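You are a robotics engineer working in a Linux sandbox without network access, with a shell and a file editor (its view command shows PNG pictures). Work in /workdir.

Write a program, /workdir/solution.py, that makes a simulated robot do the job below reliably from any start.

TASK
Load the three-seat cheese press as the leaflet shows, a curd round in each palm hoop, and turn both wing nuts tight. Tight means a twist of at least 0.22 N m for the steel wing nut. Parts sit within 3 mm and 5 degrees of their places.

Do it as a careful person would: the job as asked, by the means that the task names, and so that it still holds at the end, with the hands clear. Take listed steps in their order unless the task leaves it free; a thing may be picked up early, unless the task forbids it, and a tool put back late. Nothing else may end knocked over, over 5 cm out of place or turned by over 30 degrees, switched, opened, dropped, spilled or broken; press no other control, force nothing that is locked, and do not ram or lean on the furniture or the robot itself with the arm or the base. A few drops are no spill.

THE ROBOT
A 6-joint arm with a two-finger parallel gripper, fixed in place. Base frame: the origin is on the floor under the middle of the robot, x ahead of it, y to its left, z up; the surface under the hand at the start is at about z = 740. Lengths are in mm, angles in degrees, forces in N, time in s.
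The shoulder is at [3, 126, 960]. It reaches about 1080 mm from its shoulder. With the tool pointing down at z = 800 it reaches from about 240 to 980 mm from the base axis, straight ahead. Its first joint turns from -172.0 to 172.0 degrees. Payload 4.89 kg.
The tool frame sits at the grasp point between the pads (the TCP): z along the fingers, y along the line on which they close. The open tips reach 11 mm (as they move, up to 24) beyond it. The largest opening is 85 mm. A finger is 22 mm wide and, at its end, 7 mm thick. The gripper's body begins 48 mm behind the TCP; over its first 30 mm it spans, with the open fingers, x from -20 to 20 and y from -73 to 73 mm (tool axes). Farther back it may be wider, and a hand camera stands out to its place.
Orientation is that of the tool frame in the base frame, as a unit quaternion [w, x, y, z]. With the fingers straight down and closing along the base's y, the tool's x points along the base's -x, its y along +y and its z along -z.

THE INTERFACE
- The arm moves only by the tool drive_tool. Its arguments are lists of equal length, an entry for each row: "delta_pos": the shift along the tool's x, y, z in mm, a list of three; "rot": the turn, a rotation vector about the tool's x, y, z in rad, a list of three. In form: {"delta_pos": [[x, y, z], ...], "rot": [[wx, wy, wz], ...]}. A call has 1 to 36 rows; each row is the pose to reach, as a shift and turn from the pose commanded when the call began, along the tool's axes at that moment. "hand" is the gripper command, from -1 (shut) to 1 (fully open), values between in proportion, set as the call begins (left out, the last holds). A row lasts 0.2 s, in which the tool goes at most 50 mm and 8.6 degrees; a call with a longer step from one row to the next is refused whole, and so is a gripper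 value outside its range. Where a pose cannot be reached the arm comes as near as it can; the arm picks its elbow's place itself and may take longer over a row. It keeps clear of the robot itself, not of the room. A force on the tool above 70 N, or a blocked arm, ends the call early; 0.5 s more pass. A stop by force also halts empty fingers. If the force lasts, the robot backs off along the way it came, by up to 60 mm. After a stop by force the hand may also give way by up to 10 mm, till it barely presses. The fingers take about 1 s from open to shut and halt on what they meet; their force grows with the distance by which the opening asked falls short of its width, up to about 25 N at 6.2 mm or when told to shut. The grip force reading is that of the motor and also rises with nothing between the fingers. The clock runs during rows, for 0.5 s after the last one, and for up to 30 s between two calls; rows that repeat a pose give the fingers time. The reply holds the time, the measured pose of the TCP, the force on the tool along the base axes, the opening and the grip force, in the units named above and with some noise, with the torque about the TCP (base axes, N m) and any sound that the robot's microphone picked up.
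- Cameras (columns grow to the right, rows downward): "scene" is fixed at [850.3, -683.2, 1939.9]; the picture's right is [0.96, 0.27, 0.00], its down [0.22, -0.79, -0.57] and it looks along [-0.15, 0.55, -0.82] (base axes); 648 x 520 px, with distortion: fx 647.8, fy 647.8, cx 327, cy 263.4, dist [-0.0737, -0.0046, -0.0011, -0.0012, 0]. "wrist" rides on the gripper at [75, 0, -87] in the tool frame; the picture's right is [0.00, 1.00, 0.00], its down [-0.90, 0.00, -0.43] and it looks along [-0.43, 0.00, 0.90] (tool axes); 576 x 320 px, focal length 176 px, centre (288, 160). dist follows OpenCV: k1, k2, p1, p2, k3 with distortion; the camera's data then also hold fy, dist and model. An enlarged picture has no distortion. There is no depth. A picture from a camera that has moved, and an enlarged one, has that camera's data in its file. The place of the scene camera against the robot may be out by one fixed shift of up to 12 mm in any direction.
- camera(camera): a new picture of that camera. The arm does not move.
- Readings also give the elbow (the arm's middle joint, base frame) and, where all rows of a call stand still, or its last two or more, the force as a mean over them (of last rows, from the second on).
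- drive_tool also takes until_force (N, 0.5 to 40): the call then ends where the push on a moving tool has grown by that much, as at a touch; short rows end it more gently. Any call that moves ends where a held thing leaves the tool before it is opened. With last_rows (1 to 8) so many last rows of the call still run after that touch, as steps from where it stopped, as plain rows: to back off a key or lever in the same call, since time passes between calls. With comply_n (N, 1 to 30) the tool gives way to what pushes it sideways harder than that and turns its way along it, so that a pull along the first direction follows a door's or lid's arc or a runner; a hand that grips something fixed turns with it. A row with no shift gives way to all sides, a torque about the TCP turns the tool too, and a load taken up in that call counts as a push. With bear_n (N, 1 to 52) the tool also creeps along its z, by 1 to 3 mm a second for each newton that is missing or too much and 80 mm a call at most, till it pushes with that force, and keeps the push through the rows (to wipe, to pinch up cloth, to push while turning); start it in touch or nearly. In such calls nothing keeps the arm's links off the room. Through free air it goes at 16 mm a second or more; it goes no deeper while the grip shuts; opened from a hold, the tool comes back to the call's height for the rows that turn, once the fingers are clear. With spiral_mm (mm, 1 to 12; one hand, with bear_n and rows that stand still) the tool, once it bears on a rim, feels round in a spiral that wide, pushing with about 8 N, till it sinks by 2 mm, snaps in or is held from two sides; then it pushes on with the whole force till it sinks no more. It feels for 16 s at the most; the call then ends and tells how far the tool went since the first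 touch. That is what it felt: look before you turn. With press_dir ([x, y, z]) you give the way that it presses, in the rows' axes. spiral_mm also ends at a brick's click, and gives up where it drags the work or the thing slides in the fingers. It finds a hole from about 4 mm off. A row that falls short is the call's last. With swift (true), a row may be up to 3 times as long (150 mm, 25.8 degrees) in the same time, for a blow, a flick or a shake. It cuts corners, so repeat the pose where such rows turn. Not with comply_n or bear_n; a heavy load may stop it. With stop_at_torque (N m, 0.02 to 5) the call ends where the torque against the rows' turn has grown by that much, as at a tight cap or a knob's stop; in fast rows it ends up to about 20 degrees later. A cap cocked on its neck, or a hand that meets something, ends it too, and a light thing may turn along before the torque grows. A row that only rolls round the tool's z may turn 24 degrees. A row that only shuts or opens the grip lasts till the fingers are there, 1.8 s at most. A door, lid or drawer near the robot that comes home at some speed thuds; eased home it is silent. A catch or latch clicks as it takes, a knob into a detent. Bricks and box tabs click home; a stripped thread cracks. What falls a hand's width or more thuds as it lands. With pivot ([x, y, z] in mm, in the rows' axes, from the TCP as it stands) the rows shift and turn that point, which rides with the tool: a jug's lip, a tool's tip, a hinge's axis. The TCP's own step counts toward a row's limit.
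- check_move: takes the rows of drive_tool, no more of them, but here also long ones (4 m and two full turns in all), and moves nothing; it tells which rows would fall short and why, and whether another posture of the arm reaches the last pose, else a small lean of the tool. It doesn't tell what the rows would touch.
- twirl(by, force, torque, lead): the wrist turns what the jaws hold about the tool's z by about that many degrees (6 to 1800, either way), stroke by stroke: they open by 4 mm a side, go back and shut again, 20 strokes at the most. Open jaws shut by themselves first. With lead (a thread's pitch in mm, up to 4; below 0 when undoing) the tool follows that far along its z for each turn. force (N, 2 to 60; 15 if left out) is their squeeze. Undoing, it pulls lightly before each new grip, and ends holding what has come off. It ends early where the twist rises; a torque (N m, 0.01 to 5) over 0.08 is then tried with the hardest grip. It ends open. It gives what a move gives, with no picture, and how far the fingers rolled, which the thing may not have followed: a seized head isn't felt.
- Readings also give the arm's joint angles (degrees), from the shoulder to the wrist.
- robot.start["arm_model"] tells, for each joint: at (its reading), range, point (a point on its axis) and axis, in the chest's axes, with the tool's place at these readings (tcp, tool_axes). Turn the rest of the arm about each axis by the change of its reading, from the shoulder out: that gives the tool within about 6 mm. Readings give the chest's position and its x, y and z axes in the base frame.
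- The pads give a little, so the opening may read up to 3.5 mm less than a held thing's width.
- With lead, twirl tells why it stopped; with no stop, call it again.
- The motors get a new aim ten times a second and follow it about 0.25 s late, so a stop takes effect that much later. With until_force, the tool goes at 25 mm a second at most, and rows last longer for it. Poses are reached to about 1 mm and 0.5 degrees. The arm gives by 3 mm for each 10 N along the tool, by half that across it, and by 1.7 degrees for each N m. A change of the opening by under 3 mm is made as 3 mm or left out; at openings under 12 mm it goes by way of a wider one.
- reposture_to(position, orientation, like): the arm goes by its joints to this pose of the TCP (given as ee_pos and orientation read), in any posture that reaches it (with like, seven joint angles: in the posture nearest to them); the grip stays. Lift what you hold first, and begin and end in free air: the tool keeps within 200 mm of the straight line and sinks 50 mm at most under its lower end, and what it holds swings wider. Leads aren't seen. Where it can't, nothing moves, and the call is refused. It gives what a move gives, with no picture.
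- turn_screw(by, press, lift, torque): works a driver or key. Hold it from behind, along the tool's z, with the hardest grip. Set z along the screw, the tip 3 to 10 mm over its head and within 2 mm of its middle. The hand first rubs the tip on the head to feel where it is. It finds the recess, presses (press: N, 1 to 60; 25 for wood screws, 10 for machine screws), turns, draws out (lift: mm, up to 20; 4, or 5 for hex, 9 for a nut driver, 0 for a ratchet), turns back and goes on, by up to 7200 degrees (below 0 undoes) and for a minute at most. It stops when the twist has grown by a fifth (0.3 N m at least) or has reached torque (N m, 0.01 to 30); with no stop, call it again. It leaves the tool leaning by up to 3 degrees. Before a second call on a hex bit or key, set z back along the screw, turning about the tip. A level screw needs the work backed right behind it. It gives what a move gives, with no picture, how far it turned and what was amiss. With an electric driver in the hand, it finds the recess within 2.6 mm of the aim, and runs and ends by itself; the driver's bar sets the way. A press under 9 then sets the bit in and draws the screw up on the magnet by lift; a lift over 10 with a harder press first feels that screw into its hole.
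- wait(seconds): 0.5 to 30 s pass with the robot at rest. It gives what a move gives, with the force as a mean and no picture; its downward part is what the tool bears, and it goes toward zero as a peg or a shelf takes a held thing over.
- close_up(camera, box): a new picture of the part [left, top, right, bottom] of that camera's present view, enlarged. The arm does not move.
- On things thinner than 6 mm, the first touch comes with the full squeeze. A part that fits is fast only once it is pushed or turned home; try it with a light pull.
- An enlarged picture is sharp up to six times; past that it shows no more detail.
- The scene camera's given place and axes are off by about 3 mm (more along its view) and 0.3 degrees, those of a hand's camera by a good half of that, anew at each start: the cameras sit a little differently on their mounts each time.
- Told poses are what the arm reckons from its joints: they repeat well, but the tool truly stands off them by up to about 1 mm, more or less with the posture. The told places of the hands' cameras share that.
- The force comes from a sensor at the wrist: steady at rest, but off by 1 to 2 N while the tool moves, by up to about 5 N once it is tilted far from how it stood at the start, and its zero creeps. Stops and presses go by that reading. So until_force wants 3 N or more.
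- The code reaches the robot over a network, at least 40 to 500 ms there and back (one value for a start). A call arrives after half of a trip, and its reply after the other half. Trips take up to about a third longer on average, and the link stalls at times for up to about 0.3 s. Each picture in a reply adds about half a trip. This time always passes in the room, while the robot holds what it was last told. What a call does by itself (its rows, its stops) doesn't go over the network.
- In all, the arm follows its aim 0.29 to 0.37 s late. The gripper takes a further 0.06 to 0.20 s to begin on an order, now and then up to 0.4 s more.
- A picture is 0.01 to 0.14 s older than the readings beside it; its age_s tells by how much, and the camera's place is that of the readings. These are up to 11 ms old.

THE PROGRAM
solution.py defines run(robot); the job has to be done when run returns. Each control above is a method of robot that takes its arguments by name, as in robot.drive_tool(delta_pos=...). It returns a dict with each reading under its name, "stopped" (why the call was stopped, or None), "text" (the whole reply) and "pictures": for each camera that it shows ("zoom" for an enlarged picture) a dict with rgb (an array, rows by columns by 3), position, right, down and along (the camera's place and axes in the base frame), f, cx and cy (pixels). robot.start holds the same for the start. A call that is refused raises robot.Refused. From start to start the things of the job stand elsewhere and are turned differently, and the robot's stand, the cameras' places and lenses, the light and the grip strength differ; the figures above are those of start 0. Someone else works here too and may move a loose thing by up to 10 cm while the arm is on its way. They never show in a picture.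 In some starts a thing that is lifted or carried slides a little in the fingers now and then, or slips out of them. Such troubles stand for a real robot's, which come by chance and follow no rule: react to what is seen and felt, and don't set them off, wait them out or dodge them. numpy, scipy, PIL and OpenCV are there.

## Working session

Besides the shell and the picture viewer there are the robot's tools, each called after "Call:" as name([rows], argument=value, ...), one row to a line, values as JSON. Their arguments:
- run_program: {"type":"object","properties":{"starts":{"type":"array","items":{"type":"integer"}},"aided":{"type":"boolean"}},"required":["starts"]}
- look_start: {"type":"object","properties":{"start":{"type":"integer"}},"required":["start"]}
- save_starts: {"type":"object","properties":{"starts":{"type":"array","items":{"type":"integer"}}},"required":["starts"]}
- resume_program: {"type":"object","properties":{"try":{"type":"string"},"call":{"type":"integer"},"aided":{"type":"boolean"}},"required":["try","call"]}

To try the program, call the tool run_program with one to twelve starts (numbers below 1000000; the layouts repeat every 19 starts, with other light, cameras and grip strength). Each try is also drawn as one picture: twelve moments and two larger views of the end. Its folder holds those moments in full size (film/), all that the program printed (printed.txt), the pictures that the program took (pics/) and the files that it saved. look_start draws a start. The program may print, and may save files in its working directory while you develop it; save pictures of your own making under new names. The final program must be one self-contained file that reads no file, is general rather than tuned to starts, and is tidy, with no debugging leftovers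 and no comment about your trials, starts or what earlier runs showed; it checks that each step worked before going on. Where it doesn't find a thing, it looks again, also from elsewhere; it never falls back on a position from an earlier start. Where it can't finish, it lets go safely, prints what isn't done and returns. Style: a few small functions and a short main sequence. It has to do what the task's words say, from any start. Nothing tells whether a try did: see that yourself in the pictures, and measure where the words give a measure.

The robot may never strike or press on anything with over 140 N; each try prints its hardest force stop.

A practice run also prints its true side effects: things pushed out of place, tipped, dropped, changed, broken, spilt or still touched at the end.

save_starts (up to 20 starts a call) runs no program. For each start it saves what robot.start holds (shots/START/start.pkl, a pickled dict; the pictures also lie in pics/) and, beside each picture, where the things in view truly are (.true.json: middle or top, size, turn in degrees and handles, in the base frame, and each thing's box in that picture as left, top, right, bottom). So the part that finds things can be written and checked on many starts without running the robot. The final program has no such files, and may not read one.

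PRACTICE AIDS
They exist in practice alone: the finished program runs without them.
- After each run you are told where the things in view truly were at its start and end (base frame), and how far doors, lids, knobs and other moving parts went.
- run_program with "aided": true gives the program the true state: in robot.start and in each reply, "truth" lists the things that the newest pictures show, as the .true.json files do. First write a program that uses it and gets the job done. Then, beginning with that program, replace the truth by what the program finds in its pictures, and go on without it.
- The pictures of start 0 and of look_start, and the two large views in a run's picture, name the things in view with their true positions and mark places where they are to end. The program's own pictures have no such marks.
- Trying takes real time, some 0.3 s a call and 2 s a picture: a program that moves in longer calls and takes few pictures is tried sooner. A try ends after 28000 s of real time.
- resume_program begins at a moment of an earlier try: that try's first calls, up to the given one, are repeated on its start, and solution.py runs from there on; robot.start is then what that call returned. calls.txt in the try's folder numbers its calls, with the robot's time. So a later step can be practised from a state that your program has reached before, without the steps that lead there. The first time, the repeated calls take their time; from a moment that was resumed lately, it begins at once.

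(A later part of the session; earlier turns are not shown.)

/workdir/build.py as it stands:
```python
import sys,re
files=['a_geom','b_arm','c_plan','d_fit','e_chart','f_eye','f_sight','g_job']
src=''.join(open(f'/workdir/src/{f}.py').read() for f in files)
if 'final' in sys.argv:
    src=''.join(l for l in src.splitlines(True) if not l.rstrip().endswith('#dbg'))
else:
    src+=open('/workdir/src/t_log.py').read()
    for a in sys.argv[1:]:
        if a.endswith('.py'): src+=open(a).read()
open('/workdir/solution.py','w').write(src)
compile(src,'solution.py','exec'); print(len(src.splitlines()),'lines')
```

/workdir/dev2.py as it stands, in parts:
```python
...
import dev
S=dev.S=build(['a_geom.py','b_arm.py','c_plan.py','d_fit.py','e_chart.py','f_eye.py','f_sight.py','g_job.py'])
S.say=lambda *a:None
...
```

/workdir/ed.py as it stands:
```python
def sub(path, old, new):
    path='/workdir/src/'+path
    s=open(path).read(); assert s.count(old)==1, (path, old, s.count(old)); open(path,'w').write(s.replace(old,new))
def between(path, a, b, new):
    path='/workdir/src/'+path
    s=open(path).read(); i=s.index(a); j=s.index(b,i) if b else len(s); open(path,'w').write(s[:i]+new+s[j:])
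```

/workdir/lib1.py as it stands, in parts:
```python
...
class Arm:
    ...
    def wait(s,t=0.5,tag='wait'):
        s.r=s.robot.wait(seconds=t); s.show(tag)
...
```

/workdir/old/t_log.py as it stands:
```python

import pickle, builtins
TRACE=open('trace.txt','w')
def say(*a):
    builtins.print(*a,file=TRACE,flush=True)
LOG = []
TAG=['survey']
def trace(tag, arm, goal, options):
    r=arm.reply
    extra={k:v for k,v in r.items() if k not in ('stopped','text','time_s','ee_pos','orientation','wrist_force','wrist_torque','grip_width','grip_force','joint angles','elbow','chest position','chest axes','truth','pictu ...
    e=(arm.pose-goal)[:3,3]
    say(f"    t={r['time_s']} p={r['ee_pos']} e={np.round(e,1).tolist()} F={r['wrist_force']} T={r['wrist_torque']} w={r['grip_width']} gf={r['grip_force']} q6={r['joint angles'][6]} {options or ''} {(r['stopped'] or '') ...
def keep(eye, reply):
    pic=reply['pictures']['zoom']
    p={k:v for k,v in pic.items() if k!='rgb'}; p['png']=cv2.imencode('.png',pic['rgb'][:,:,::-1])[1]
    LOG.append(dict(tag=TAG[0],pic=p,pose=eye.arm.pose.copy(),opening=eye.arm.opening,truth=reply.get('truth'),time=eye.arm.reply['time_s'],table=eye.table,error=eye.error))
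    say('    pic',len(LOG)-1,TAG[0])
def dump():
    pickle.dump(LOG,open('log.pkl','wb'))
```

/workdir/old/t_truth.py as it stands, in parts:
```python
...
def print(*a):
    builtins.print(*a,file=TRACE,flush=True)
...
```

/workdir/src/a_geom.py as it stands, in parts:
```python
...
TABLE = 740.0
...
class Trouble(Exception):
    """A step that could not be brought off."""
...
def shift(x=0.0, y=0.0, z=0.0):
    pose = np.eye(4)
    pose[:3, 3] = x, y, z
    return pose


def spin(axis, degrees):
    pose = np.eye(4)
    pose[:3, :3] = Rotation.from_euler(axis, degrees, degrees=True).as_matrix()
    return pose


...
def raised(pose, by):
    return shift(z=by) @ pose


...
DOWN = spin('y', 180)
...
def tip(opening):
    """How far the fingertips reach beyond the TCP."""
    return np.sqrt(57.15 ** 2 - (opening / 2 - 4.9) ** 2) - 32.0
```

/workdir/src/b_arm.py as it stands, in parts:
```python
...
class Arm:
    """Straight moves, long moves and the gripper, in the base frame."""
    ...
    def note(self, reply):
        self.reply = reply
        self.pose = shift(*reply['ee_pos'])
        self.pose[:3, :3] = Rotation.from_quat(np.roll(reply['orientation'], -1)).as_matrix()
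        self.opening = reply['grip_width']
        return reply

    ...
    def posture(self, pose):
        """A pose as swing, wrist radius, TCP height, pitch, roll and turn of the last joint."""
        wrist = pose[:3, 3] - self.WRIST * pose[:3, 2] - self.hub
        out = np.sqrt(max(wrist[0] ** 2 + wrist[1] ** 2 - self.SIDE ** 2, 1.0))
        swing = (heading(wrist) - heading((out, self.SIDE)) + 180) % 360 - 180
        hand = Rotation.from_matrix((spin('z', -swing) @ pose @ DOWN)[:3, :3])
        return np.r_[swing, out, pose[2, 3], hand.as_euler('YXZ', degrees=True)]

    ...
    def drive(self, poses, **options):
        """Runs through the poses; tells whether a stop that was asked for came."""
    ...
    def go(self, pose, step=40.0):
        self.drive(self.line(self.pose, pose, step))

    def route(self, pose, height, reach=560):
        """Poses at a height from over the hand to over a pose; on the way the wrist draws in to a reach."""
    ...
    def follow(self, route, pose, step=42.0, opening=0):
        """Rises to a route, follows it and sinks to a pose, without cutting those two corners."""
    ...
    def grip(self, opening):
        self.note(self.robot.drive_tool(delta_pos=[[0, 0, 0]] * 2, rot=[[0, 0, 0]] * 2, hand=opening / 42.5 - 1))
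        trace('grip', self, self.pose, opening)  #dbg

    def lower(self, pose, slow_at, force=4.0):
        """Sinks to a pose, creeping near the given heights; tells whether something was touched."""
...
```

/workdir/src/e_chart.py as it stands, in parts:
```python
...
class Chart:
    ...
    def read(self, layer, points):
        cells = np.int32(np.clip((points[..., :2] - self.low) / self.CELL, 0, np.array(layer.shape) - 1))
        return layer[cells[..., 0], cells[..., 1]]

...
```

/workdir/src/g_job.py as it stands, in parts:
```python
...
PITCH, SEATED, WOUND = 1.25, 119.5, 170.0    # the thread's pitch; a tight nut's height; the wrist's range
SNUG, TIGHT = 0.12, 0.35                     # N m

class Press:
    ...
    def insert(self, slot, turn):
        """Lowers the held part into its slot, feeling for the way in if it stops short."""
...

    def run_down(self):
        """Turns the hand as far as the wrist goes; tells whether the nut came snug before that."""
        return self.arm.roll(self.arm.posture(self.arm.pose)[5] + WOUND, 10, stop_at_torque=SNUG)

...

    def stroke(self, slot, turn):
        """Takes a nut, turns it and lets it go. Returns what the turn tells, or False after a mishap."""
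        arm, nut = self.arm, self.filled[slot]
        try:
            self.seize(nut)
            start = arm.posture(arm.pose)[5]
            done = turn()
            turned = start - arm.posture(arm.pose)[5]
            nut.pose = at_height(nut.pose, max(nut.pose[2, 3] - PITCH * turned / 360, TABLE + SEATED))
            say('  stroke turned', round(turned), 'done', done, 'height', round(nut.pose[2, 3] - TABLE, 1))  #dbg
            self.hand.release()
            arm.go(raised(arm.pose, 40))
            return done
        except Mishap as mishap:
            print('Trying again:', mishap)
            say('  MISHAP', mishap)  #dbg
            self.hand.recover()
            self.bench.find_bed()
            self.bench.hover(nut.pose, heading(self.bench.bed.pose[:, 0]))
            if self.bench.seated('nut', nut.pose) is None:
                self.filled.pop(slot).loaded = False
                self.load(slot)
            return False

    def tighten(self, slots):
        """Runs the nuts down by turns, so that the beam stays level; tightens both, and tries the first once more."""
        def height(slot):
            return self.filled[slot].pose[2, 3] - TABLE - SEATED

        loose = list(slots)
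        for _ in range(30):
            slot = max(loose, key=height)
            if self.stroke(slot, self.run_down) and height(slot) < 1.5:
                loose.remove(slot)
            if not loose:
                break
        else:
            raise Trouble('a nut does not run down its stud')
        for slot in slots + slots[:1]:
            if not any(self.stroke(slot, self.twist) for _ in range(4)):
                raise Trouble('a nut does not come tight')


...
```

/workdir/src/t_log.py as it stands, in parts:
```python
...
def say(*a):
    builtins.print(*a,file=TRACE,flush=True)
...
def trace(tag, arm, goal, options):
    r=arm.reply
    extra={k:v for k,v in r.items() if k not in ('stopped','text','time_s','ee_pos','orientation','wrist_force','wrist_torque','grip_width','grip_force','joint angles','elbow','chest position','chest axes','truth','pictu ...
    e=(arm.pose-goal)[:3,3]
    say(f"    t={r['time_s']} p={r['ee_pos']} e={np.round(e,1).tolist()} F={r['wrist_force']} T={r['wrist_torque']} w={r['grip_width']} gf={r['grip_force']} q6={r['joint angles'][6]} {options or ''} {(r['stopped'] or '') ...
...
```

```bash
cd /workdir && awk '$2>895 && $2<912' runs/022_start1/calls.txt; grep "t=90[0-9]\.\|t=91[0-2]" runs/022_start1/trace.txt | cut -c1-130; cat > x2.py <<'EOF'

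def run(robot):
    np.set_printoptions(suppress=True)
    arm = Arm.__new__(Arm); arm.robot = robot; arm.hub = np.array([60, 0, 960.]); arm.held = None
    arm.note(robot.wait(seconds=0.5))
    P = {'A': (654.3, 197.2), 'B': (483.0, 392.0)}
    def nut(r, k):
        T = [t for t in r.get('truth') or [] if 'nut' in t['name'] and np.hypot(*(np.array(t['centre'][:2]) - P[k])) < 20]
        return T[0] if T else None
    def turn(k, goal, most=200, step=2.5, sign=1):
        reach = shift(z=4 + tip(17)) @ DOWN
        over = shift(*P[k], TABLE + 119.5 + 40) @ reach
        over = over @ spin('z', arm.posture(over)[5] - np.clip(arm.posture(arm.pose)[5], -170, 170))
        arm.follow(arm.route(over, over[2, 3], 900), over, opening=34)
        t = nut(robot.close_up(camera='wrist', box=[0, 0, 576, 320]), k)
        seen = shift(*P[k], TABLE + 119.5) @ spin('z', t['yaw'])
        aligned = arm.posture(seen @ reach)[5]
        roll = 170 - (170 - aligned + 18 * sign) % 180
        arm.roll(arm.posture(arm.pose)[5] - roll)
        pose = seen @ reach @ spin('z', aligned - roll)
        arm.lower(pose, [pose[2, 3] + 21, pose[2, 3]]); arm.grip(0)
        out = []; last = 0
        for _ in range(int(most / step)):
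            arm.drive([arm.pose @ spin('z', step * sign)] * 3)
            T = arm.reply['wrist_torque'][2] * sign; t = nut(arm.reply, k)
            out.append(f"{t['yaw']:.0f}:{T:.2f}")
            if min(T, last) > goal or T > goal + 0.2 or arm.posture(arm.pose)[5] < -166: break
            last = T
        say('RESULT', k, goal, t['foot_top_z'], ' '.join(out))
        arm.grip(34); arm.go(raised(arm.pose, 40))
    for k, goal in PLAN:
        turn(k, goal, 300)
PLAN = [('B', 0.18), ('A', 0.18), ('B', 0.28), ('A', 0.28), ('B', 0.38), ('A', 0.38), ('B', 0.55), ('A', 0.55)]
EOF
python build.py x2.py
```

```text
349 898.0 s drive_tool
350 899.7 s drive_tool
351 900.9 s drive_tool
352 904.0 s drive_tool
353 904.2 s close_up
354 908.5 s drive_tool
    t=900.9 p=[484.3, 391.8, 929.7] e=[0.3, 0.0, 0.0] F=[-0.2, 0.4, 0.1] T=[-0.07, -0.04, -0.01] w=33.3 gf=0.1 q6=170.0   
    t=904.0 p=[654.8, 196.3, 927.8] e=[-0.7, -0.1, -1.1] F=[-0.2, 0.3, 0.2] T=[-0.05, -0.04, 0.02] w=33.3 gf=0.1 q6=170.0 {'hand':
    t=908.5 p=[655.3, 196.4, 927.9] e=[0.5, 0.1, 0.1] F=[-0.3, 0.3, 0.0] T=[-0.05, -0.04, 0.01] w=33.3 gf=0.0 q6=-170.1   
1398 lines
```

Call:
resume_program(try="022_start1", call=352, aided=true)

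```text
start 1: the program ran to its end; ended at 1351 s after 284 calls; force stops 0; side effects: none; picture: runs/023_start1/film.png
truly, at the start (base frame, mm): three-seat press bed middle [568.0, 294.0, 805.0], turned -49.0 degrees; plaited palm hoop middle [688.0, 51.0, 762.0], turned -93.0 degrees; fresh curd round middle [428.0, 668.0, 755.0], turned -20.0 degrees; beech follower middle [909.0, -88.0, 758.0], turned 126.0 degrees; plaited palm hoop middle [956.0, 100.0, 762.0], turned 16.0 degrees; fresh curd round middle [243.0, 544.0, 761.0], turned -54.0 degrees; beech follower middle [785.0, 267.0, 758.0], turned 53.0 degrees; plaited palm hoop middle [615.0, -23.0, 762.0], turned 13.0 degrees; fresh curd round middle [525.0, 606.0, 755.0], turned -17.0 degrees; beech follower middle [870.0, 220.0, 758.0], turned -159.0 degrees; dark press beam middle [651.0, 430.0, 750.0], turned 127.0 degrees; brass collar middle [407.0, 591.0, 746.0], turned 177.0 degrees; brass collar middle [167.0, 409.0, 746.0], turned -120.0 degrees; steel wing nut middle [306.0, 665.0, 747.0], turned 103.0 degrees; steel wing nut middle [391.0, 300.0, 747.0], turned 18.0 degrees
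truly, at the end (base frame, mm): three-seat press bed middle [569.0, 295.0, 805.0], turned -49.0 degrees; plaited palm hoop middle [621.0, 235.0, 783.0], turned -143.0 degrees; beech follower middle [515.0, 355.0, 809.0], turned -88.0 degrees; plaited palm hoop middle [515.0, 355.0, 783.0], turned -33.0 degrees; beech follower middle [621.0, 236.0, 809.0], turned 5.0 degrees; plaited palm hoop middle [568.0, 295.0, 783.0], turned -20.0 degrees; beech follower middle [568.0, 296.0, 809.0], turned 153.0 degrees; dark press beam middle [569.0, 295.0, 837.0], turned 132.0 degrees; brass collar middle [655.0, 197.0, 853.0], turned 83.0 degrees; brass collar middle [483.0, 393.0, 853.0], turned -50.0 degrees; steel wing nut middle [483.0, 393.0, 871.0], turned 68.0 degrees; steel wing nut middle [654.0, 197.0, 871.0], turned -128.0 degrees; press leaflet middle [882.0, 453.0, 873.0], turned -39.0 degrees
```

```bash
cd /workdir; grep RESULT runs/023_start1/trace.txt
```

```text
RESULT B 0.18 [859.0, 884.0] 38:0.04 35:0.03 33:0.04 30:0.05 28:0.03 25:0.04 23:0.03 21:0.04 18:0.05 15:0.02 13:0.05 11:0.05 8:0.02 5:0.04 3:0.03 1:0.04 -2:0.05 -5:0.02 -7:0.07 -10:0.03 -12:0.05 -15:0.03 -17:0.04 -20:0.05 -22:0.04 -25:0.03 -27:0.05 -30:0.02 -32:0.05 -35:0.05 -37:0.04 -39:0.03 -42:0.04 -45:0.03 -47:0.04 -50:0.03 -52:0.04 -54:0.05 -57:0.02 -60:0.05 -62:0.05 -65:0.06 -67:0.05 -69:0.02 -72:0.06 -74:0.03 -77:0.04 -79:0.05 -82:0.03 -84:0.05 -87:0.03 -89:0.05 -92:0.04 -94:0.03 -97:0.03 -99:0.05 -102:0.04 -104:0.04 -107:0.02 -109:0.05 -112:0.04 -114:0.04 -117:0.06 -119:0.04
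RESULT A 0.18 [859.0, 884.0] 14:0.06 12:0.04 10:0.06 7:0.04 4:0.05 2:0.05 0:0.04 -3:0.05 -5:0.05 -8:0.07 -10:0.05 -13:0.05 -15:0.06 -18:0.04 -20:0.05 -23:0.05 -25:0.04 -28:0.04 -30:0.04 -32:0.04 -35:0.04 -37:0.04 -40:0.04 -42:0.06 -45:0.06 -47:0.04 -50:0.05 -52:0.05 -55:0.06 -57:0.04 -60:0.04 -62:0.04 -65:0.05 -67:0.04 -69:0.05 -72:0.05 -74:0.05 -77:0.06 -79:0.06 -82:0.04 -84:0.05 -87:0.07 -89:0.05 -91:0.05 -94:0.04 -96:0.06 -99:0.06 -101:0.05 -104:0.02 -106:0.08 -108:0.09 -110:0.11 -113:0.11 -113:0.12 -113:0.12 -115:0.13 -117:0.14 -119:0.15 -121:0.16 -124:0.22 -126:0.25
RESULT B 0.28 [859.0, 884.0] -122:0.08 -124:0.07 -125:0.07 -127:0.07 -130:0.08 -132:0.10 -135:0.06 -137:0.10 -140:0.09 -142:0.09 -145:0.10 -147:0.07 -150:0.11 -152:0.08 -155:0.09 -157:0.11 -160:0.10 -162:0.10 -165:0.11 -167:0.10 -170:0.14 -172:0.13 -174:0.10 -177:0.12 -179:0.11 -179:0.09 180:0.13 178:0.12 177:0.13 175:0.14 173:0.14 171:0.14 168:0.15 166:0.14 163:0.15 161:0.15 159:0.17 156:0.19 154:0.16 151:0.17 149:0.16 146:0.19 144:0.18 141:0.21 139:0.20 137:0.21 134:0.21 131:0.20 129:0.20 127:0.22 124:0.22 122:0.22 119:0.23 117:0.23 115:0.21 112:0.25 110:0.21 107:0.26 105:0.27 102:0.26 100:0.18 97:0.29 95:0.21 92:0.23 90:0.28 87:0.28 85:0.19 82:0.31 80:0.31
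RESULT A 0.28 [859.0, 884.0] -126:0.12 -126:0.12 -126:0.12 -126:0.19 -126:0.60
RESULT B 0.38 [859.0, 884.0] 80:0.14 80:0.14 80:0.11 80:0.19 78:0.34 75:0.32 73:0.32 71:0.31 68:0.42 68:0.82
RESULT A 0.38 [859.0, 884.0] -126:0.14 -126:0.10 -126:0.12 -126:0.17 -126:0.54 -127:0.94
RESULT B 0.55 [859.0, 884.0] 68:0.16 68:0.11 68:0.15 68:0.25 68:0.72 68:1.25
RESULT A 0.55 [859.0, 884.0] -127:0.14 -127:0.12 -127:0.15 -127:0.24 -127:0.62 -128:0.99
```

```bash
cd /workdir && python - <<'EOF'
s=open('x2.py').read()
s=s.replace("arm.drive([arm.pose @ spin('z', step * sign)] * 3)","arm.drive([arm.pose @ spin('z', (8 if last < 0.075 else step) * sign)] * 3)")
s=s.replace("roll = 170 - (170 - aligned + 18 * sign) % 180","roll = min(170, 192 - (192 - aligned) % 180)")
s=s[:s.index('PLAN = [')]+"PLAN = [('B', 0.2), ('B', 0.2), ('A', 0.2), ('A', 0.3), ('B', 0.3), ('A', 0.6), ('B', 0.6)]\n"
open('x2.py','w').write(s)
EOF
python build.py x2.py
```

```text
1398 lines
```

Call:
resume_program(try="022_start1", call=352, aided=true)

```text
start 1: the program ran to its end; ended at 1255 s after 219 calls; force stops 0; side effects: none; picture: runs/024_start1/film.png
truly, at the start (base frame, mm): three-seat press bed middle [568.0, 294.0, 805.0], turned -49.0 degrees; plaited palm hoop middle [688.0, 51.0, 762.0], turned -93.0 degrees; fresh curd round middle [428.0, 668.0, 755.0], turned -20.0 degrees; beech follower middle [909.0, -88.0, 758.0], turned 126.0 degrees; plaited palm hoop middle [956.0, 100.0, 762.0], turned 16.0 degrees; fresh curd round middle [243.0, 544.0, 761.0], turned -54.0 degrees; beech follower middle [785.0, 267.0, 758.0], turned 53.0 degrees; plaited palm hoop middle [615.0, -23.0, 762.0], turned 13.0 degrees; fresh curd round middle [525.0, 606.0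, 755.0], turned -17.0 degrees; beech follower middle [870.0, 220.0, 758.0], turned -159.0 degrees; dark press beam middle [651.0, 430.0, 750.0], turned 127.0 degrees; brass collar middle [407.0, 591.0, 746.0], turned 177.0 degrees; brass collar middle [167.0, 409.0, 746.0], turned -120.0 degrees; steel wing nut middle [306.0, 665.0, 747.0], turned 103.0 degrees; steel wing nut middle [391.0, 300.0, 747.0], turned 18.0 degrees
truly, at the end (base frame, mm): three-seat press bed middle [568.0, 295.0, 805.0], turned -49.0 degrees; plaited palm hoop middle [621.0, 235.0, 783.0], turned -143.0 degrees; beech follower middle [515.0, 355.0, 809.0], turned -88.0 degrees; plaited palm hoop middle [515.0, 355.0, 783.0], turned -33.0 degrees; beech follower middle [621.0, 236.0, 809.0], turned 5.0 degrees; plaited palm hoop middle [568.0, 295.0, 783.0], turned -20.0 degrees; beech follower middle [568.0, 295.0, 809.0], turned 153.0 degrees; dark press beam middle [568.0, 294.0, 837.0], turned 131.0 degrees; brass collar middle [654.0, 196.0, 853.0], turned 83.0 degrees; brass collar middle [483.0, 392.0, 853.0], turned -49.0 degrees; steel wing nut middle [483.0, 393.0, 871.0], turned 110.0 degrees; steel wing nut middle [654.0, 197.0, 871.0], turned 154.0 degrees; white draining board middle [351.0, 480.0, 745.0], turned -48.0 degrees; press leaflet middle [882.0, 453.0, 873.0], turned -39.0 degrees
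```

```bash
cd /workdir; grep RESULT runs/024_start1/trace.txt
```

```text
RESULT B 0.2 [859.0, 884.0] 32:-0.01 24:0.02 16:0.00 8:0.00 0:0.03 -8:0.00 -16:0.04 -24:0.01 -32:0.04 -40:0.01 -48:0.02 -56:0.03 -63:0.00 -71:0.01 -79:0.02 -87:0.04 -95:0.04 -102:0.04 -110:0.04 -118:0.02 -126:0.04 -134:0.04 -142:0.03 -150:0.04 -158:0.03 -166:0.04 -173:0.04 179:0.05 171:0.05 163:0.06 155:0.06 147:0.05 139:0.06 132:0.07 127:0.12 125:0.15 123:0.17 121:0.17 118:0.23 116:0.22
RESULT B 0.2 [859.0, 884.0] 116:0.19 116:0.20 116:0.20 115:0.19 115:0.17 115:0.14 115:0.13 115:0.12 115:0.19 113:0.25 111:0.34
RESULT A 0.2 [859.0, 884.0] 9:0.08 7:0.06 -1:0.09 -3:0.02 -10:0.08 -12:0.07 -18:0.08 -20:0.09 -23:0.09 -25:0.10 -27:0.09 -29:0.10 -31:0.11 -33:0.09 -36:0.10 -38:0.11 -40:0.11 -43:0.13 -45:0.12 -48:0.12 -50:0.13 -53:0.12 -55:0.14 -58:0.13 -60:0.12 -63:0.15 -65:0.15 -68:0.14 -70:0.14 -72:0.15 -75:0.17 -78:0.15 -80:0.16 -82:0.15 -85:0.17 -87:0.18 -90:0.16 -92:0.16 -95:0.17 -97:0.18 -100:0.21 -102:0.19 -104:0.20 -106:0.20 -109:0.19 -111:0.21 -114:0.22
RESULT A 0.3 [859.0, 884.0] -114:0.15 -114:0.21 -115:0.19 -116:0.20 -116:0.18 -116:0.16 -116:0.11 -116:0.14 -116:0.13 -117:0.18 -119:0.22 -122:0.18 -124:0.22 -127:0.21 -129:0.26 -132:0.24 -134:0.26 -137:0.25 -139:0.19 -141:0.29 -143:0.24 -146:0.29 -149:0.30 -151:0.31 -154:0.28 -156:0.26 -158:0.30 -161:0.27 -163:0.36 -166:0.32
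RESULT B 0.3 [859.0, 884.0] 111:0.19 111:0.21 111:0.21 111:0.22 111:0.19 111:0.16 111:0.11 111:0.13 111:0.32 111:0.62
RESULT A 0.6 [858.0, 884.0] -166:0.10 -166:0.26 -168:0.34 -170:0.37 -173:0.36 -175:0.35 -177:0.39 180:0.33 177:0.36 175:0.35 173:0.37 170:0.39 168:0.37 165:0.35 163:0.40 160:0.39 158:0.40 155:0.37 154:0.74 154:1.38
RESULT B 0.6 [859.0, 884.0] 111:0.17 111:0.22 111:0.23 111:0.21 111:0.20 111:0.15 111:0.13 111:0.13 111:0.32 110:0.65 110:0.94
```

```bash
cd /workdir && python - <<'EOF'
from ed import *
sub('g_job.py','SNUG, TIGHT = 0.12, 0.35 ','SNUG, TIGHT = 0.12, 0.45 ')
between('g_job.py','''    def run_down(self):''','''    def stroke(self''','''    def run_down(self, height):
        """Turns the hand as far as the wrist goes, slowly near the seat; tells whether the nut came snug."""
        near = height < SEATED + 1.5
        return self.arm.roll(self.arm.posture(self.arm.pose)[5] + WOUND, 5 if near else 15, stop_at_torque=SNUG) and near

    def twist(self, _):
        """Turns the hand in small steps, reading the twist at rest; tells whether the nut came tight."""
        arm, zero = self.arm, self.arm.reply['wrist_torque'][2]
        while arm.posture(arm.pose)[5] > 3 - WOUND:
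            arm.drive([arm.pose @ spin('z', 2.5)] * 2)
            if arm.reply['wrist_torque'][2] - zero > TIGHT:
                say('  twists', zero, arm.reply['wrist_torque'][2])  #dbg
                return True
        return False

''')
sub('g_job.py','done = turn()','done = turn(nut.pose[2, 3] - TABLE)')
between('g_job.py','''    def tighten(self, slots):''','''def run(robot)''','''    def tighten(self, slots):
        """Runs the nuts down by turns, so that the beam stays level, then tightens them, the later one first."""
        snug = []
        for _ in range(30):
            slot = max((slot for slot in slots if slot not in snug), key=lambda slot: self.filled[slot].pose[2, 3])
            if self.stroke(slot, self.run_down):
                snug.insert(0, slot)
            if len(snug) == len(slots):
                break
        else:
            raise Trouble('a nut does not run down its stud')
        for slot in snug:
            if not any(self.stroke(slot, self.twist) for _ in range(5)):
                raise Trouble('a nut does not come tight')


''')
EOF
python build.py
```

```text
1363 lines
```

Call:
run_program(starts=[2,3,4,5,6,8], aided=true)

```text
start 2: the program ran to its end; ended at 989 s after 463 calls; force stops 0; side effects: none; picture: runs/025_start2/film.png
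truly, at the start (base frame, mm): three-seat press bed middle [570.0, 205.0, 805.0], turned -44.0 degrees; plaited palm hoop middle [780.0, 47.0, 762.0], turned -110.0 degrees; fresh curd round middle [211.0, 379.0, 755.0], turned -24.0 degrees; beech follower middle [451.0, 94.0, 758.0], turned 82.0 degrees; plaited palm hoop middle [965.0, -118.0, 762.0], turned 112.0 degrees; fresh curd round middle [362.0, 386.0, 765.0], turned 7.0 degrees; beech follower middle [591.0, 19.0, 758.0], turned -71.0 degrees; plaited palm hoop middle [919.0, -15.0, 762.0], turned 83.0 degrees; fresh curd round middle [647.0, 396.0, 755.0], turned 88.0 degrees; beech follower middle [670.0, -84.0, 758.0], turned -108.0 degrees; dark press beam middle [795.0, 211.0, 750.0], turned 143.0 degrees; brass collar middle [501.0, 421.0, 746.0], turned -48.0 degrees; brass collar middle [438.0, 518.0, 746.0], turned 89.0 degrees; steel wing nut middle [574.0, 345.0, 747.0], turned 94.0 degrees; steel wing nut middle [379.0, 615.0, 747.0], turned 82.0 degrees; white draining board middle [351.0, 426.0, 745.0], turned -60.0 degrees
truly, at the end (base frame, mm): three-seat press bed middle [572.0, 206.0, 805.0], turned -44.0 degrees; plaited palm hoop middle [629.0, 151.0, 783.0], turned -155.0 degrees; beech follower middle [629.0, 151.0, 809.0], turned 53.0 degrees; plaited palm hoop middle [515.0, 263.0, 783.0], turned 101.0 degrees; beech follower middle [572.0, 207.0, 809.0], turned -104.0 degrees; plaited palm hoop middle [572.0, 207.0, 783.0], turned 53.0 degrees; beech follower middle [514.0, 263.0, 809.0], turned -123.0 degrees; dark press beam middle [571.0, 207.0, 837.0], turned 136.0 degrees; brass collar middle [665.0, 116.0, 853.0], turned -123.0 degrees; brass collar middle [478.0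, 297.0, 852.0], turned -1.0 degrees; steel wing nut middle [665.0, 116.0, 871.0], turned -118.0 degrees; steel wing nut middle [479.0, 297.0, 871.0], turned 8.0 degrees; press leaflet middle [807.0, 476.0, 873.0], turned -47.0 degrees
Trying again: a part has slipped
The press is loaded and both nuts are tight.

start 3: the program ran to its end; ended at 1165 s after 494 calls; force stops 0; side effects: none; picture: runs/025_start3/film.png
truly, at the start (base frame, mm): three-seat press bed middle [597.0, 182.0, 805.0], turned -45.0 degrees; plaited palm hoop middle [511.0, 47.0, 762.0], turned -97.0 degrees; fresh curd round middle [481.0, 422.0, 755.0], turned 82.0 degrees; beech follower middle [844.0, 54.0, 758.0], turned -160.0 degrees; plaited palm hoop middle [925.0, -6.0, 762.0], turned 131.0 degrees; fresh curd round middle [359.0, 234.0, 755.0], turned -174.0 degrees; beech follower middle [806.0, -123.0, 758.0], turned 30.0 degrees; plaited palm hoop middle [1013.0, -111.0, 762.0], turned 149.0 degrees; fresh curd round middle [391.0, 333.0, 765.0], turned 165.0 degrees; beech follower middle [618.0, -23.0, 758.0], turned -161.0 degrees; dark press beam middle [697.0, 242.0, 750.0], turned -41.0 degrees; brass collar middle [404.0, 185.0, 746.0], turned 49.0 degrees; brass collar middle [748.0, 280.0, 746.0], turned 153.0 degrees; steel wing nut middle [400.0, 511.0, 747.0], turned 102.0 degrees; steel wing nut middle [211.0, 367.0, 747.0], turned 3.0 degrees; white draining board middle [394.0, 368.0, 745.0], turned -43.0 degrees
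truly, at the end (base frame, mm): three-seat press bed middle [599.0, 183.0, 805.0], turned -45.0 degrees; plaited palm hoop middle [655.0, 127.0, 783.0], turned -141.0 degrees; beech follower middle [599.0, 184.0, 809.0], turned 171.0 degrees; plaited palm hoop middle [599.0, 184.0, 783.0], turned 100.0 degrees; beech follower middle [542.0, 239.0, 809.0], turned 16.0 degrees; plaited palm hoop middle [543.0, 239.0, 783.0], turned 134.0 degrees; beech follower middle [656.0, 127.0, 809.0], turned 169.0 degrees; dark press beam middle [600.0, 183.0, 837.0], turned -45.0 degrees; brass collar middle [507.0, 275.0, 853.0], turned 3.0 degrees; brass collar middle [692.0, 92.0, 853.0], turned 93.0 degrees; steel wing nut middle [692.0, 92.0, 871.0], turned 177.0 degrees; steel wing nut middle [507.0, 274.0, 871.0], turned 165.0 degrees; press leaflet middle [907.0, 330.0, 873.0], turned -40.0 degrees
Trying again: the fingers missed a nut
The press is loaded and both nuts are tight.

start 4: the program ran to its end; ended at 770 s after 309 calls; force stops 0; side effects: none; picture: runs/025_start4/film.png
truly, at the start (base frame, mm): three-seat press bed middle [502.0, 292.0, 805.0], turned -46.0 degrees; plaited palm hoop middle [830.0, 208.0, 762.0], turned -114.0 degrees; fresh curd round middle [340.0, 438.0, 761.0], turned -2.0 degrees; beech follower middle [681.0, -55.0, 758.0], turned 120.0 degrees; plaited palm hoop middle [959.0, 121.0, 762.0], turned -18.0 degrees; fresh curd round middle [141.0, 614.0, 755.0], turned 162.0 degrees; beech follower middle [675.0, 157.0, 758.0], turned -28.0 degrees; plaited palm hoop middle [480.0, 69.0, 762.0], turned 105.0 degrees; fresh curd round middle [384.0, 237.0, 755.0], turned 162.0 degrees; beech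 follower middle [621.0, 66.0, 758.0], turned 166.0 degrees; dark press beam middle [578.0, 397.0, 750.0], turned -50.0 degrees; brass collar middle [277.0, 613.0, 746.0], turned 158.0 degrees; brass collar middle [252.0, 670.0, 746.0], turned 158.0 degrees; steel wing nut middle [365.0, 534.0, 747.0], turned -47.0 degrees; steel wing nut middle [343.0, 669.0, 747.0], turned 172.0 degrees; white draining board middle [264.0, 447.0, 745.0], turned -50.0 degrees
truly, at the end (base frame, mm): three-seat press bed middle [502.0, 291.0, 805.0], turned -46.0 degrees; plaited palm hoop middle [503.0, 291.0, 783.0], turned -161.0 degrees; beech follower middle [447.0, 348.0, 809.0], turned 89.0 degrees; plaited palm hoop middle [447.0, 349.0, 783.0], turned -64.0 degrees; beech follower middle [503.0, 291.0, 809.0], turned -73.0 degrees; plaited palm hoop middle [559.0, 233.0, 783.0], turned 59.0 degrees; beech follower middle [558.0, 233.0, 809.0], turned 136.0 degrees; dark press beam middle [503.0, 291.0, 837.0], turned -46.0 degrees; brass collar middle [594.0, 197.0, 853.0], turned 52.0 degrees; brass collar middle [413.0, 384.0, 853.0], turned 52.0 degrees; steel wing nut middle [593.0, 197.0, 877.0], turned -163.0 degrees; steel wing nut middle [338.0, 588.0, 747.0], turned -174.0 degrees; aluminium milk churn middle [389.0, 898.0, 893.0], turned -25.0 degrees; white draining board middle [264.0, 447.0, 745.0], turned -50.0 degrees; press leaflet middle [736.0, 549.0, 873.0], turned -40.0 degrees
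Trying again: the fingers missed a nut
Trying again: the fingers missed a nut
Trying again: the fingers missed a nut
Trying again: the fingers missed a nut
Trying again: the fingers missed a nut
Trying again: the fingers missed a nut
Trying again: the fingers missed a nut
Trying again: the fingers missed a nut
Stopped: a nut is not in its place. Not done: nut, tightening

start 5: the program ran to its end; ended at 1244 s after 551 calls; force stops 0; side effects: none; picture: runs/025_start5/film.png
truly, at the start (base frame, mm): three-seat press bed middle [376.0, -288.0, 805.0], turned -172.0 degrees; plaited palm hoop middle [587.0, -595.0, 762.0], turned 3.0 degrees; fresh curd round middle [603.0, 206.0, 755.0], turned -162.0 degrees; beech follower middle [458.0, -413.0, 758.0], turned -17.0 degrees; plaited palm hoop middle [609.0, -472.0, 762.0], turned -149.0 degrees; fresh curd round middle [320.0, -164.0, 755.0], turned -77.0 degrees; beech follower middle [772.0, -542.0, 758.0], turned 179.0 degrees; plaited palm hoop middle [489.0, -670.0, 762.0], turned 75.0 degrees; fresh curd round middle [377.0, 103.0, 755.0], turned 139.0 degrees; beech follower middle [381.0, -582.0, 758.0], turned 135.0 degrees; dark press beam middle [593.0, -237.0, 750.0], turned -99.0 degrees; brass collar middle [589.0, 54.0, 746.0], turned 83.0 degrees; brass collar middle [690.0, 145.0, 746.0], turned -158.0 degrees; steel wing nut middle [414.0, -122.0, 747.0], turned 90.0 degrees; steel wing nut middle [505.0, -164.0, 747.0], turned -74.0 degrees; press leaflet middle [831.0, -187.0, 873.0], turned -85.0 degrees
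truly, at the end (base frame, mm): three-seat press bed middle [377.0, -291.0, 805.0], turned -172.0 degrees; plaited palm hoop middle [376.0, -291.0, 783.0], turned 69.0 degrees; beech follower middle [297.0, -301.0, 809.0], turned 51.0 degrees; plaited palm hoop middle [297.0, -300.0, 783.0], turned -96.0 degrees; beech follower middle [456.0, -279.0, 809.0], turned -144.0 degrees; plaited palm hoop middle [457.0, -280.0, 783.0], turned 86.0 degrees; beech follower middle [377.0, -291.0, 809.0], turned -143.0 degrees; dark press beam middle [377.0, -291.0, 837.0], turned -173.0 degrees; brass collar middle [248.0, -308.0, 853.0], turned 107.0 degrees; brass collar middle [506.0, -274.0, 853.0], turned -151.0 degrees; steel wing nut middle [248.0, -308.0, 871.0], turned 122.0 degrees; steel wing nut middle [506.0, -274.0, 871.0], turned -36.0 degrees
Trying again: the fingers missed a hoop
Trying again: a part has slipped
Trying again: a part has slipped
Trying again: the fingers missed a nut
Trying again: the fingers missed a nut
Trying again: the fingers met something beside a nut
Trying again: the fingers missed a nut
The press is loaded and both nuts are tight.

start 6: the program ran to its end; ended at 1121 s after 507 calls; force stops 0; side effects: none; picture: runs/025_start6/film.png
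truly, at the start (base frame, mm): three-seat press bed middle [393.0, -240.0, 805.0], turned -149.0 degrees; plaited palm hoop middle [712.0, -429.0, 762.0], turned 139.0 degrees; fresh curd round middle [312.0, 95.0, 755.0], turned -28.0 degrees; beech follower middle [587.0, -520.0, 758.0], turned -153.0 degrees; plaited palm hoop middle [407.0, -464.0, 762.0], turned -135.0 degrees; fresh curd round middle [643.0, 31.0, 765.0], turned 39.0 degrees; beech follower middle [485.0, -563.0, 758.0], turned -1.0 degrees; plaited palm hoop middle [580.0, -603.0, 762.0], turned 5.0 degrees; fresh curd round middle [682.0, -204.0, 755.0], turned -93.0 degrees; beech follower middle [565.0, -411.0, 758.0], turned -85.0 degrees; dark press beam middle [610.0, -189.0, 750.0], turned -92.0 degrees; brass collar middle [399.0, 96.0, 746.0], turned 143.0 degrees; brass collar middle [542.0, -58.0, 746.0], turned -105.0 degrees; steel wing nut middle [541.0, 319.0, 747.0], turned -153.0 degrees; steel wing nut middle [431.0, -47.0, 747.0], turned -117.0 degrees
truly, at the end (base frame, mm): three-seat press bed middle [392.0, -240.0, 805.0], turned -149.0 degrees; plaited palm hoop middle [393.0, -240.0, 783.0], turned -144.0 degrees; beech follower middle [461.0, -199.0, 809.0], turned -77.0 degrees; plaited palm hoop middle [323.0, -282.0, 783.0], turned -43.0 degrees; beech follower middle [393.0, -241.0, 809.0], turned 101.0 degrees; plaited palm hoop middle [461.0, -199.0, 783.0], turned 92.0 degrees; beech follower middle [323.0, -282.0, 809.0], turned -9.0 degrees; dark press beam middle [392.0, -240.0, 837.0], turned -149.0 degrees; brass collar middle [504.0, -173.0, 853.0], turned 173.0 degrees; brass collar middle [281.0, -308.0, 852.0], turned -44.0 degrees; steel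 wing nut middle [281.0, -307.0, 871.0], turned -107.0 degrees; steel wing nut middle [504.0, -173.0, 871.0], turned -121.0 degrees; press leaflet middle [827.0, -143.0, 873.0], turned -90.0 degrees; white draining board middle [583.0, 98.0, 745.0], turned -60.0 degrees
Trying again: the fingers missed a hoop
Trying again: a part has slipped
The press is loaded and both nuts are tight.

start 8: the program ran to its end; ended at 21 s after 13 calls; force stops 0; side effects: none; picture: runs/025_start8/film.png
truly, at the start (base frame, mm): three-seat press bed middle [235.0, 518.0, 805.0], turned 0.0 degrees; plaited palm hoop middle [556.0, 459.0, 762.0], turned 5.0 degrees; fresh curd round middle [20.0, 572.0, 755.0], turned 79.0 degrees; beech follower middle [539.0, 581.0, 758.0], turned -93.0 degrees; plaited palm hoop middle [333.0, 681.0, 762.0], turned -96.0 degrees; fresh curd round middle [12.0, 267.0, 755.0], turned 66.0 degrees; beech follower middle [768.0, 600.0, 758.0], turned -99.0 degrees; plaited palm hoop middle [663.0, 617.0, 762.0], turned 82.0 degrees; fresh curd round middle [46.0, 788.0, 755.0], turned -17.0 degrees; beech follower middle [738.0, 493.0, 758.0], turned -19.0 degrees; dark press beam middle [250.0, 605.0, 750.0], turned 0.0 degrees; brass collar middle [98.0, 324.0, 746.0], turned 127.0 degrees; brass collar middle [344.0, 414.0, 746.0], turned -33.0 degrees; steel wing nut middle [-212.0, 363.0, 747.0], turned 173.0 degrees; steel wing nut middle [12.0, 391.0, 747.0], turned -175.0 degrees
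truly, at the end (base frame, mm): three-seat press bed middle [235.0, 518.0, 805.0], turned 0.0 degrees; fresh curd round middle [20.0, 572.0, 755.0], turned 79.0 degrees; plaited palm hoop middle [333.0, 681.0, 762.0], turned -96.0 degrees; fresh curd round middle [12.0, 267.0, 755.0], turned 66.0 degrees; fresh curd round middle [46.0, 788.0, 755.0], turned -17.0 degrees; beech follower middle [738.0, 493.0, 758.0], turned -19.0 degrees; dark press beam middle [250.0, 605.0, 750.0], turned 0.0 degrees; brass collar middle [98.0, 324.0, 746.0], turned 127.0 degrees; brass collar middle [344.0, 414.0, 746.0], turned -33.0 degrees; steel wing nut middle [-212.0, 363.0, 747.0], turned 173.0 degrees; steel wing nut middle [12.0, 391.0, 747.0], turned -175.0 degrees; white draining board middle [-50.0, 485.0, 745.0], turned 0.0 degrees
Stopped: the arm fell short. Not done: hoop, hoop, hoop, curd, curd, curd, follower, follower, follower, beam, collar, collar, nut, nut, tightening
```

```bash
cd /workdir; for r in runs/025_*; do echo $r; grep "twists\|MISHAP\|again\|search" $r/trace.txt | tr '\n' ';'; echo; done
```

```text
runs/025_start2
    t=162.8 p=[512.1, 260.6, 803.2] e=[-0.4, -1.5, -4.6] F=[0.4, -0.5, 1.4] T=[0.01, 0.08, 0.01] w=58.7 gf=28.1 q6=58.5 {'bear_n': 6, 'spiral_mm': 4} stopped in row 3: it sank and bears again, or is held from two sides;  {'the tool went since the first touch': [-0.4, -1.3, -4.2]};    t=413.6 p=[476.0, 294.9, 873.8] e=[-1.8, -0.5, -20.4] F=[1.3, -0.8, 2.8] T=[0.04, 0.1, 0.01] w=25.5 gf=29.1 q6=65.0 {'bear_n': 6, 'spiral_mm': 4} stopped in row 3: it sank and bears again, or is held from two sides;  {'the tool went since the first touch': [-1.7, -0.6, 0.3]};  MISHAP a part has slipped;  twists 0.03 0.83;  twists 0.03 0.61;
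runs/025_start3
  MISHAP the fingers missed a nut;  twists 0.09 0.97;  twists 0.03 0.86;
runs/025_start4
    t=558.4 p=[592.3, 197.5, 906.7] e=[-0.8, 0.2, -3.0] F=[0.2, -0.1, 1.0] T=[-0.03, -0.09, 0.02] w=4.0 gf=21.2 q6=-147.7 {'bear_n': 6, 'spiral_mm': 4} stopped in row 3: it sank and bears again, or is held from two sides;  {'the tool went since the first touch': [-0.7, 0.3, -2.9]};  MISHAP the fingers missed a nut;  MISHAP the fingers missed a nut;  MISHAP the fingers missed a nut;  MISHAP the fingers missed a nut;  MISHAP the fingers missed a nut;  MISHAP the fingers missed a nut;  MISHAP the fingers missed a nut;  MISHAP the fingers missed a nut;
runs/025_start5
  MISHAP the fingers missed a hoop;  search hoop [ 609. -472.  740.];    pic 13 search hoop;    pic 14 search hoop;  MISHAP a part has slipped;  search hoop [ 492. -574.  799.];    pic 27 search hoop;    pic 28 search hoop;  MISHAP a part has slipped;  search curd [ 361. -187.  798.];    pic 43 search curd;    pic 44 search curd;    t=542.2 p=[503.8, -268.6, 873.7] e=[-0.5, -1.9, -23.0] F=[-0.1, 0.3, 2.9] T=[-0.03, 0.09, 0.04] w=26.0 gf=24.6 q6=-54.8 {'bear_n': 6, 'spiral_mm': 4} stopped in row 3: it sank and bears again, or is held from two sides;  {'the tool went since the first touch': [-0.3, -1.2, -22.1]};  MISHAP the fingers missed a nut;  MISHAP the fingers missed a nut;  MISHAP the fingers met something beside a nut;  MISHAP the fingers missed a nut;  twists 0.07 0.61;  twists 0.05 0.61;
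runs/025_start6
  MISHAP the fingers missed a hoop;  search hoop [ 712. -430.  740.];    pic 19 search hoop;    pic 20 search hoop;    t=157.7 p=[392.4, -239.5, 802.9] e=[-0.5, 1.0, -3.9] F=[0.0, -0.1, 0.3] T=[0.02, 0.01, 0.0] w=58.8 gf=41.7 q6=-87.9 {'bear_n': 6, 'spiral_mm': 4} stopped in row 3: it sank and bears again, or is held from two sides;  {'the tool went since the first touch': [-0.4, 1.3, 0.0]};  MISHAP a part has slipped;  search follower [ 477. -479.  771.];    pic 54 search follower;    pic 55 search follower;  twists 0.0 0.5;  twists -0.01 0.67;
runs/025_start8
```

```bash
cd /workdir && cut -c1-260 runs/025_start8/trace.txt | tail -12; python - <<'EOF'
import re
for r in ('025_start4','025_start3','025_start5'):
    L=open(f'/workdir/runs/{r}/trace.txt').read().splitlines()
    n=0
    print(r)
    for k,l in enumerate(L):
        if 'MISHAP' in l and 'nut' in l and n<4:
            n+=1
            for m in L[k-7:k+1]:
                if 'travel' in m or "'hand'" in m: continue
                print(re.sub(r' +',' ',re.sub(r'T=\[.*?\]','',m))[:150])
EOF
```

```text
    pic 0 survey
    t=7.2 p=[441.1, 424.9, 1144.6] e=[-1.0, 0.1, 0.2] F=[-0.1, 0.2, 0.1] T=[-0.03, -0.02, 0.01] w=85.1 gf=0.0 q6=69.1 {'hand': 1.0}  
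    pic 1 survey
    t=10.2 p=[273.7, 529.1, 1145.5] e=[-0.1, -0.8, 1.1] F=[-0.3, 0.0, -0.1] T=[0.0, -0.04, 0.0] w=85.1 gf=0.0 q6=68.6 {'hand': 1.0}  
    pic 2 survey
    t=13.1 p=[78.9, 571.5, 1144.1] e=[-0.8, 0.5, -0.3] F=[0.1, -0.1, 0.0] T=[0.01, 0.02, 0.01] w=85.1 gf=0.1 q6=69.3 {'hand': 1.0}  
    pic 3 survey
    t=16.1 p=[-116.1, 542.9, 1144.7] e=[0.7, -0.4, 0.3] F=[0.2, 0.2, -0.2] T=[-0.02, 0.03, 0.02] w=85.1 gf=0.1 q6=69.1 {'hand': 1.0}  
    pic 4 survey
    t=18.4 p=[-190.3, 396.1, 1144.4] e=[8.6, 25.9, -0.0] F=[-0.2, 0.0, 0.2] T=[-0.01, -0.03, -0.01] w=85.1 gf=0.1 q6=64.0 {'hand': 1.0}  {'out of reach, approached as far as the arm can': "row 7 (row 7: the arm would meet the robot's body; short by 10.0 mm and
    t=19.6 p=[-190.2, 396.1, 1144.4] e=[0.0, 0.0, 0.0] F=[-0.4, -0.2, -0.1] T=[0.04, -0.06, -0.01] w=85.1 gf=0.1 q6=64.0 85  
    t=20.6 p=[-190.2, 396.1, 1144.4] e=[0.0, 0.0, 0.0] F=[-0.2, 0.1, 0.0] T=[-0.01, -0.02, -0.01] w=85.1 gf=0.0 q6=64.0   
025_start4
 pic 86 far nut
 look nut 0.63 [341.1 656.9 750.2] tilt 103 moved 0.3 ERR [-0.3 -0. 0.4] ttilt 103 dyaw 0
 grasp nut [344. 677. 765.] merit -13.9 room 21 slant 93 roll 24 opening 62
 t=584.8 p=[344.2, 677.5, 765.8] e=[0.3, 0.3, 0.5] F=[-0.8, -0.4, 0.3] w=61.6 gf=0.1 q6=-23.4 {'until_force': 4.0} 
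 t=587.0 p=[344.3, 677.7, 765.4] e=[0.0, 0.0, 0.0] F=[-0.7, 0.2, 0.9] w=13.7 gf=24.3 q6=-23.4 
 MISHAP the fingers missed a nut
 look nut 0.85 [340.9 651.2 750.2] tilt 103 moved 5.7 ERR [-0.1 0.1 0.4] ttilt 103 dyaw 1
 grasp nut [325. 673. 765.] merit -4.2 room 25 slant 58 roll 47 opening 62
 t=613.5 p=[325.2, 673.0, 764.9] e=[-0.1, -0.2, -0.1] F=[-0.7, -1.0, 0.1] w=62.3 gf=0.0 q6=-47.3 {'until_force': 4.0} 
 t=614.8 p=[325.2, 673.1, 765.1] e=[0.0, 0.0, 0.0] F=[-0.5, -1.7, 1.6] w=14.1 gf=11.7 q6=-47.2 stopped in row 2: the held thing left the tool; the com
 MISHAP the fingers missed a nut
 pic 88 far nut
 look nut 0.64 [347.3 646.2 750.2] tilt 103 moved 8.1 ERR [0.5 0.3 0.4] ttilt 103 dyaw 3
 grasp nut [349. 667. 765.] merit -14.5 room 29 slant 93 roll 27 opening 62
 t=637.8 p=[349.1, 666.8, 766.0] e=[-0.2, 0.2, 0.7] F=[-0.6, -0.3, 1.1] w=62.3 gf=0.0 q6=-27.1 {'until_force': 4.0} 
 t=639.8 p=[349.0, 666.8, 766.0] e=[0.0, 0.0, 0.0] F=[-0.7, -0.4, 0.2] w=13.7 gf=24.8 q6=-27.1 
 MISHAP the fingers missed a nut
 pic 89 far nut
 look nut 0.65 [349.3 640. 750.2] tilt 103 moved 6.5 ERR [ 0.9 -0.3 0.4] ttilt 103 dyaw 3
 grasp nut [365. 656. 766.] merit -11.4 room 19 slant 83 roll -7 opening 62
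 t=663.6 p=[365.0, 655.6, 766.1] e=[0.3, -0.1, -0.0] F=[-0.5, -0.6, 0.8] w=61.9 gf=0.0 q6=7.4 {'until_force': 4.0} 
 t=665.8 p=[365.4, 655.5, 767.3] e=[0.0, 0.0, 0.0] F=[0.1, -1.2, 3.5] w=0.0 gf=15.2 q6=7.4 
 MISHAP the fingers missed a nut
025_start3
 pic 76 far nut
 look nut 0.9 [205.3 419.2 750.2] tilt 103 moved 1.4 ERR [ 0.3 -0.4 0.4] ttilt 103 dyaw -1
 grasp nut [219. 396. 765.] merit -4.2 room 19 slant 58 roll 100 opening 62
 t=574.0 p=[218.6, 396.0, 765.2] e=[0.0, 0.2, 0.2] F=[-0.1, -0.9, -0.8] w=62.0 gf=0.0 q6=-99.3 {'until_force': 4.0} 
 t=576.6 p=[218.8, 395.5, 765.0] e=[0.0, 0.0, 0.0] F=[-0.4, -1.1, -0.7] w=14.0 gf=42.6 q6=-99.5 
 MISHAP the fingers missed a nut
025_start5
 pic 91 far nut
 look nut 0.91 [ 516.5 -161.1 750.2] tilt 103 moved 1.7 ERR [-1.3 0.8 0.4] ttilt 103 dyaw -2
 grasp nut [ 495. -167. 766.] merit -15.5 room 6 slant 83 roll 60 opening 54
 t=642.3 p=[494.9, -166.9, 766.6] e=[-0.3, -0.3, 0.5] F=[1.3, 0.3, 0.7] w=54.1 gf=0.0 q6=-60.4 {'until_force': 4.0} 
 t=644.4 p=[494.7, -167.5, 767.7] e=[0.0, 0.0, 0.0] F=[0.0, -0.5, 5.4] w=27.6 gf=24.1 q6=-60.4 
 MISHAP the fingers missed a nut
 pic 92 far nut
 look nut 0.56 [ 521.7 -157.5 750.2] tilt 103 moved 6.3 ERR [-1.1 0.7 0.4] ttilt 103 dyaw 0
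 grasp nut [ 513. -174. 764.] merit -18.8 room 9 slant 103 roll -81 opening 62
 t=664.8 p=[512.8, -174.5, 764.3] e=[0.1, -0.2, 0.6] F=[0.4, 0.6, 0.6] w=62.3 gf=0.1 q6=81.1 {'until_force': 4.0} 
 t=666.6 p=[513.9, -175.2, 772.0] e=[0.0, 0.0, 0.0] F=[1.4, -0.6, 5.5] w=28.1 gf=24.9 q6=81.0 stopped in row 1: the held thing left the tool; the comm
 MISHAP the fingers missed a nut
 pic 93 far nut
 look nut 0.53 [ 522. -166.7 750.2] tilt 103 moved 9.2 ERR [-1.3 0.9 0.4] ttilt 103 dyaw 1
 grasp nut [ 502. -175. 766.] merit -21.8 room 0 slant 83 roll -112 opening 62
 t=680.1 p=[501.7, -174.8, 781.5] e=[0.2, -0.1, 15.4] F=[0.2, 0.5, 2.7] w=62.3 gf=0.1 q6=112.0 {'until_force': 4.0} stopped in row 13: the force on th
 MISHAP the fingers met something beside a nut
 pic 94 far nut
 look nut 0.92 [ 522.3 -167.5 750.2] tilt 103 moved 0.8 ERR [-1.3 0.7 0.4] ttilt 103 dyaw -2
 grasp nut [ 501. -174. 766.] merit -21.3 room 0 slant 83 roll 64 opening 62
 t=698.5 p=[501.9, -174.3, 768.0] e=[0.5, 0.0, 1.9] F=[0.2, 2.2, 1.8] w=62.1 gf=0.0 q6=-64.5 {'until_force': 4.0} stopped in row 19: the force on the 
 t=700.4 p=[502.8, -174.8, 767.7] e=[0.0, 0.0, 0.0] F=[1.0, 0.9, 0.8] w=13.6 gf=24.4 q6=-64.4 
 MISHAP the fingers missed a nut
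```

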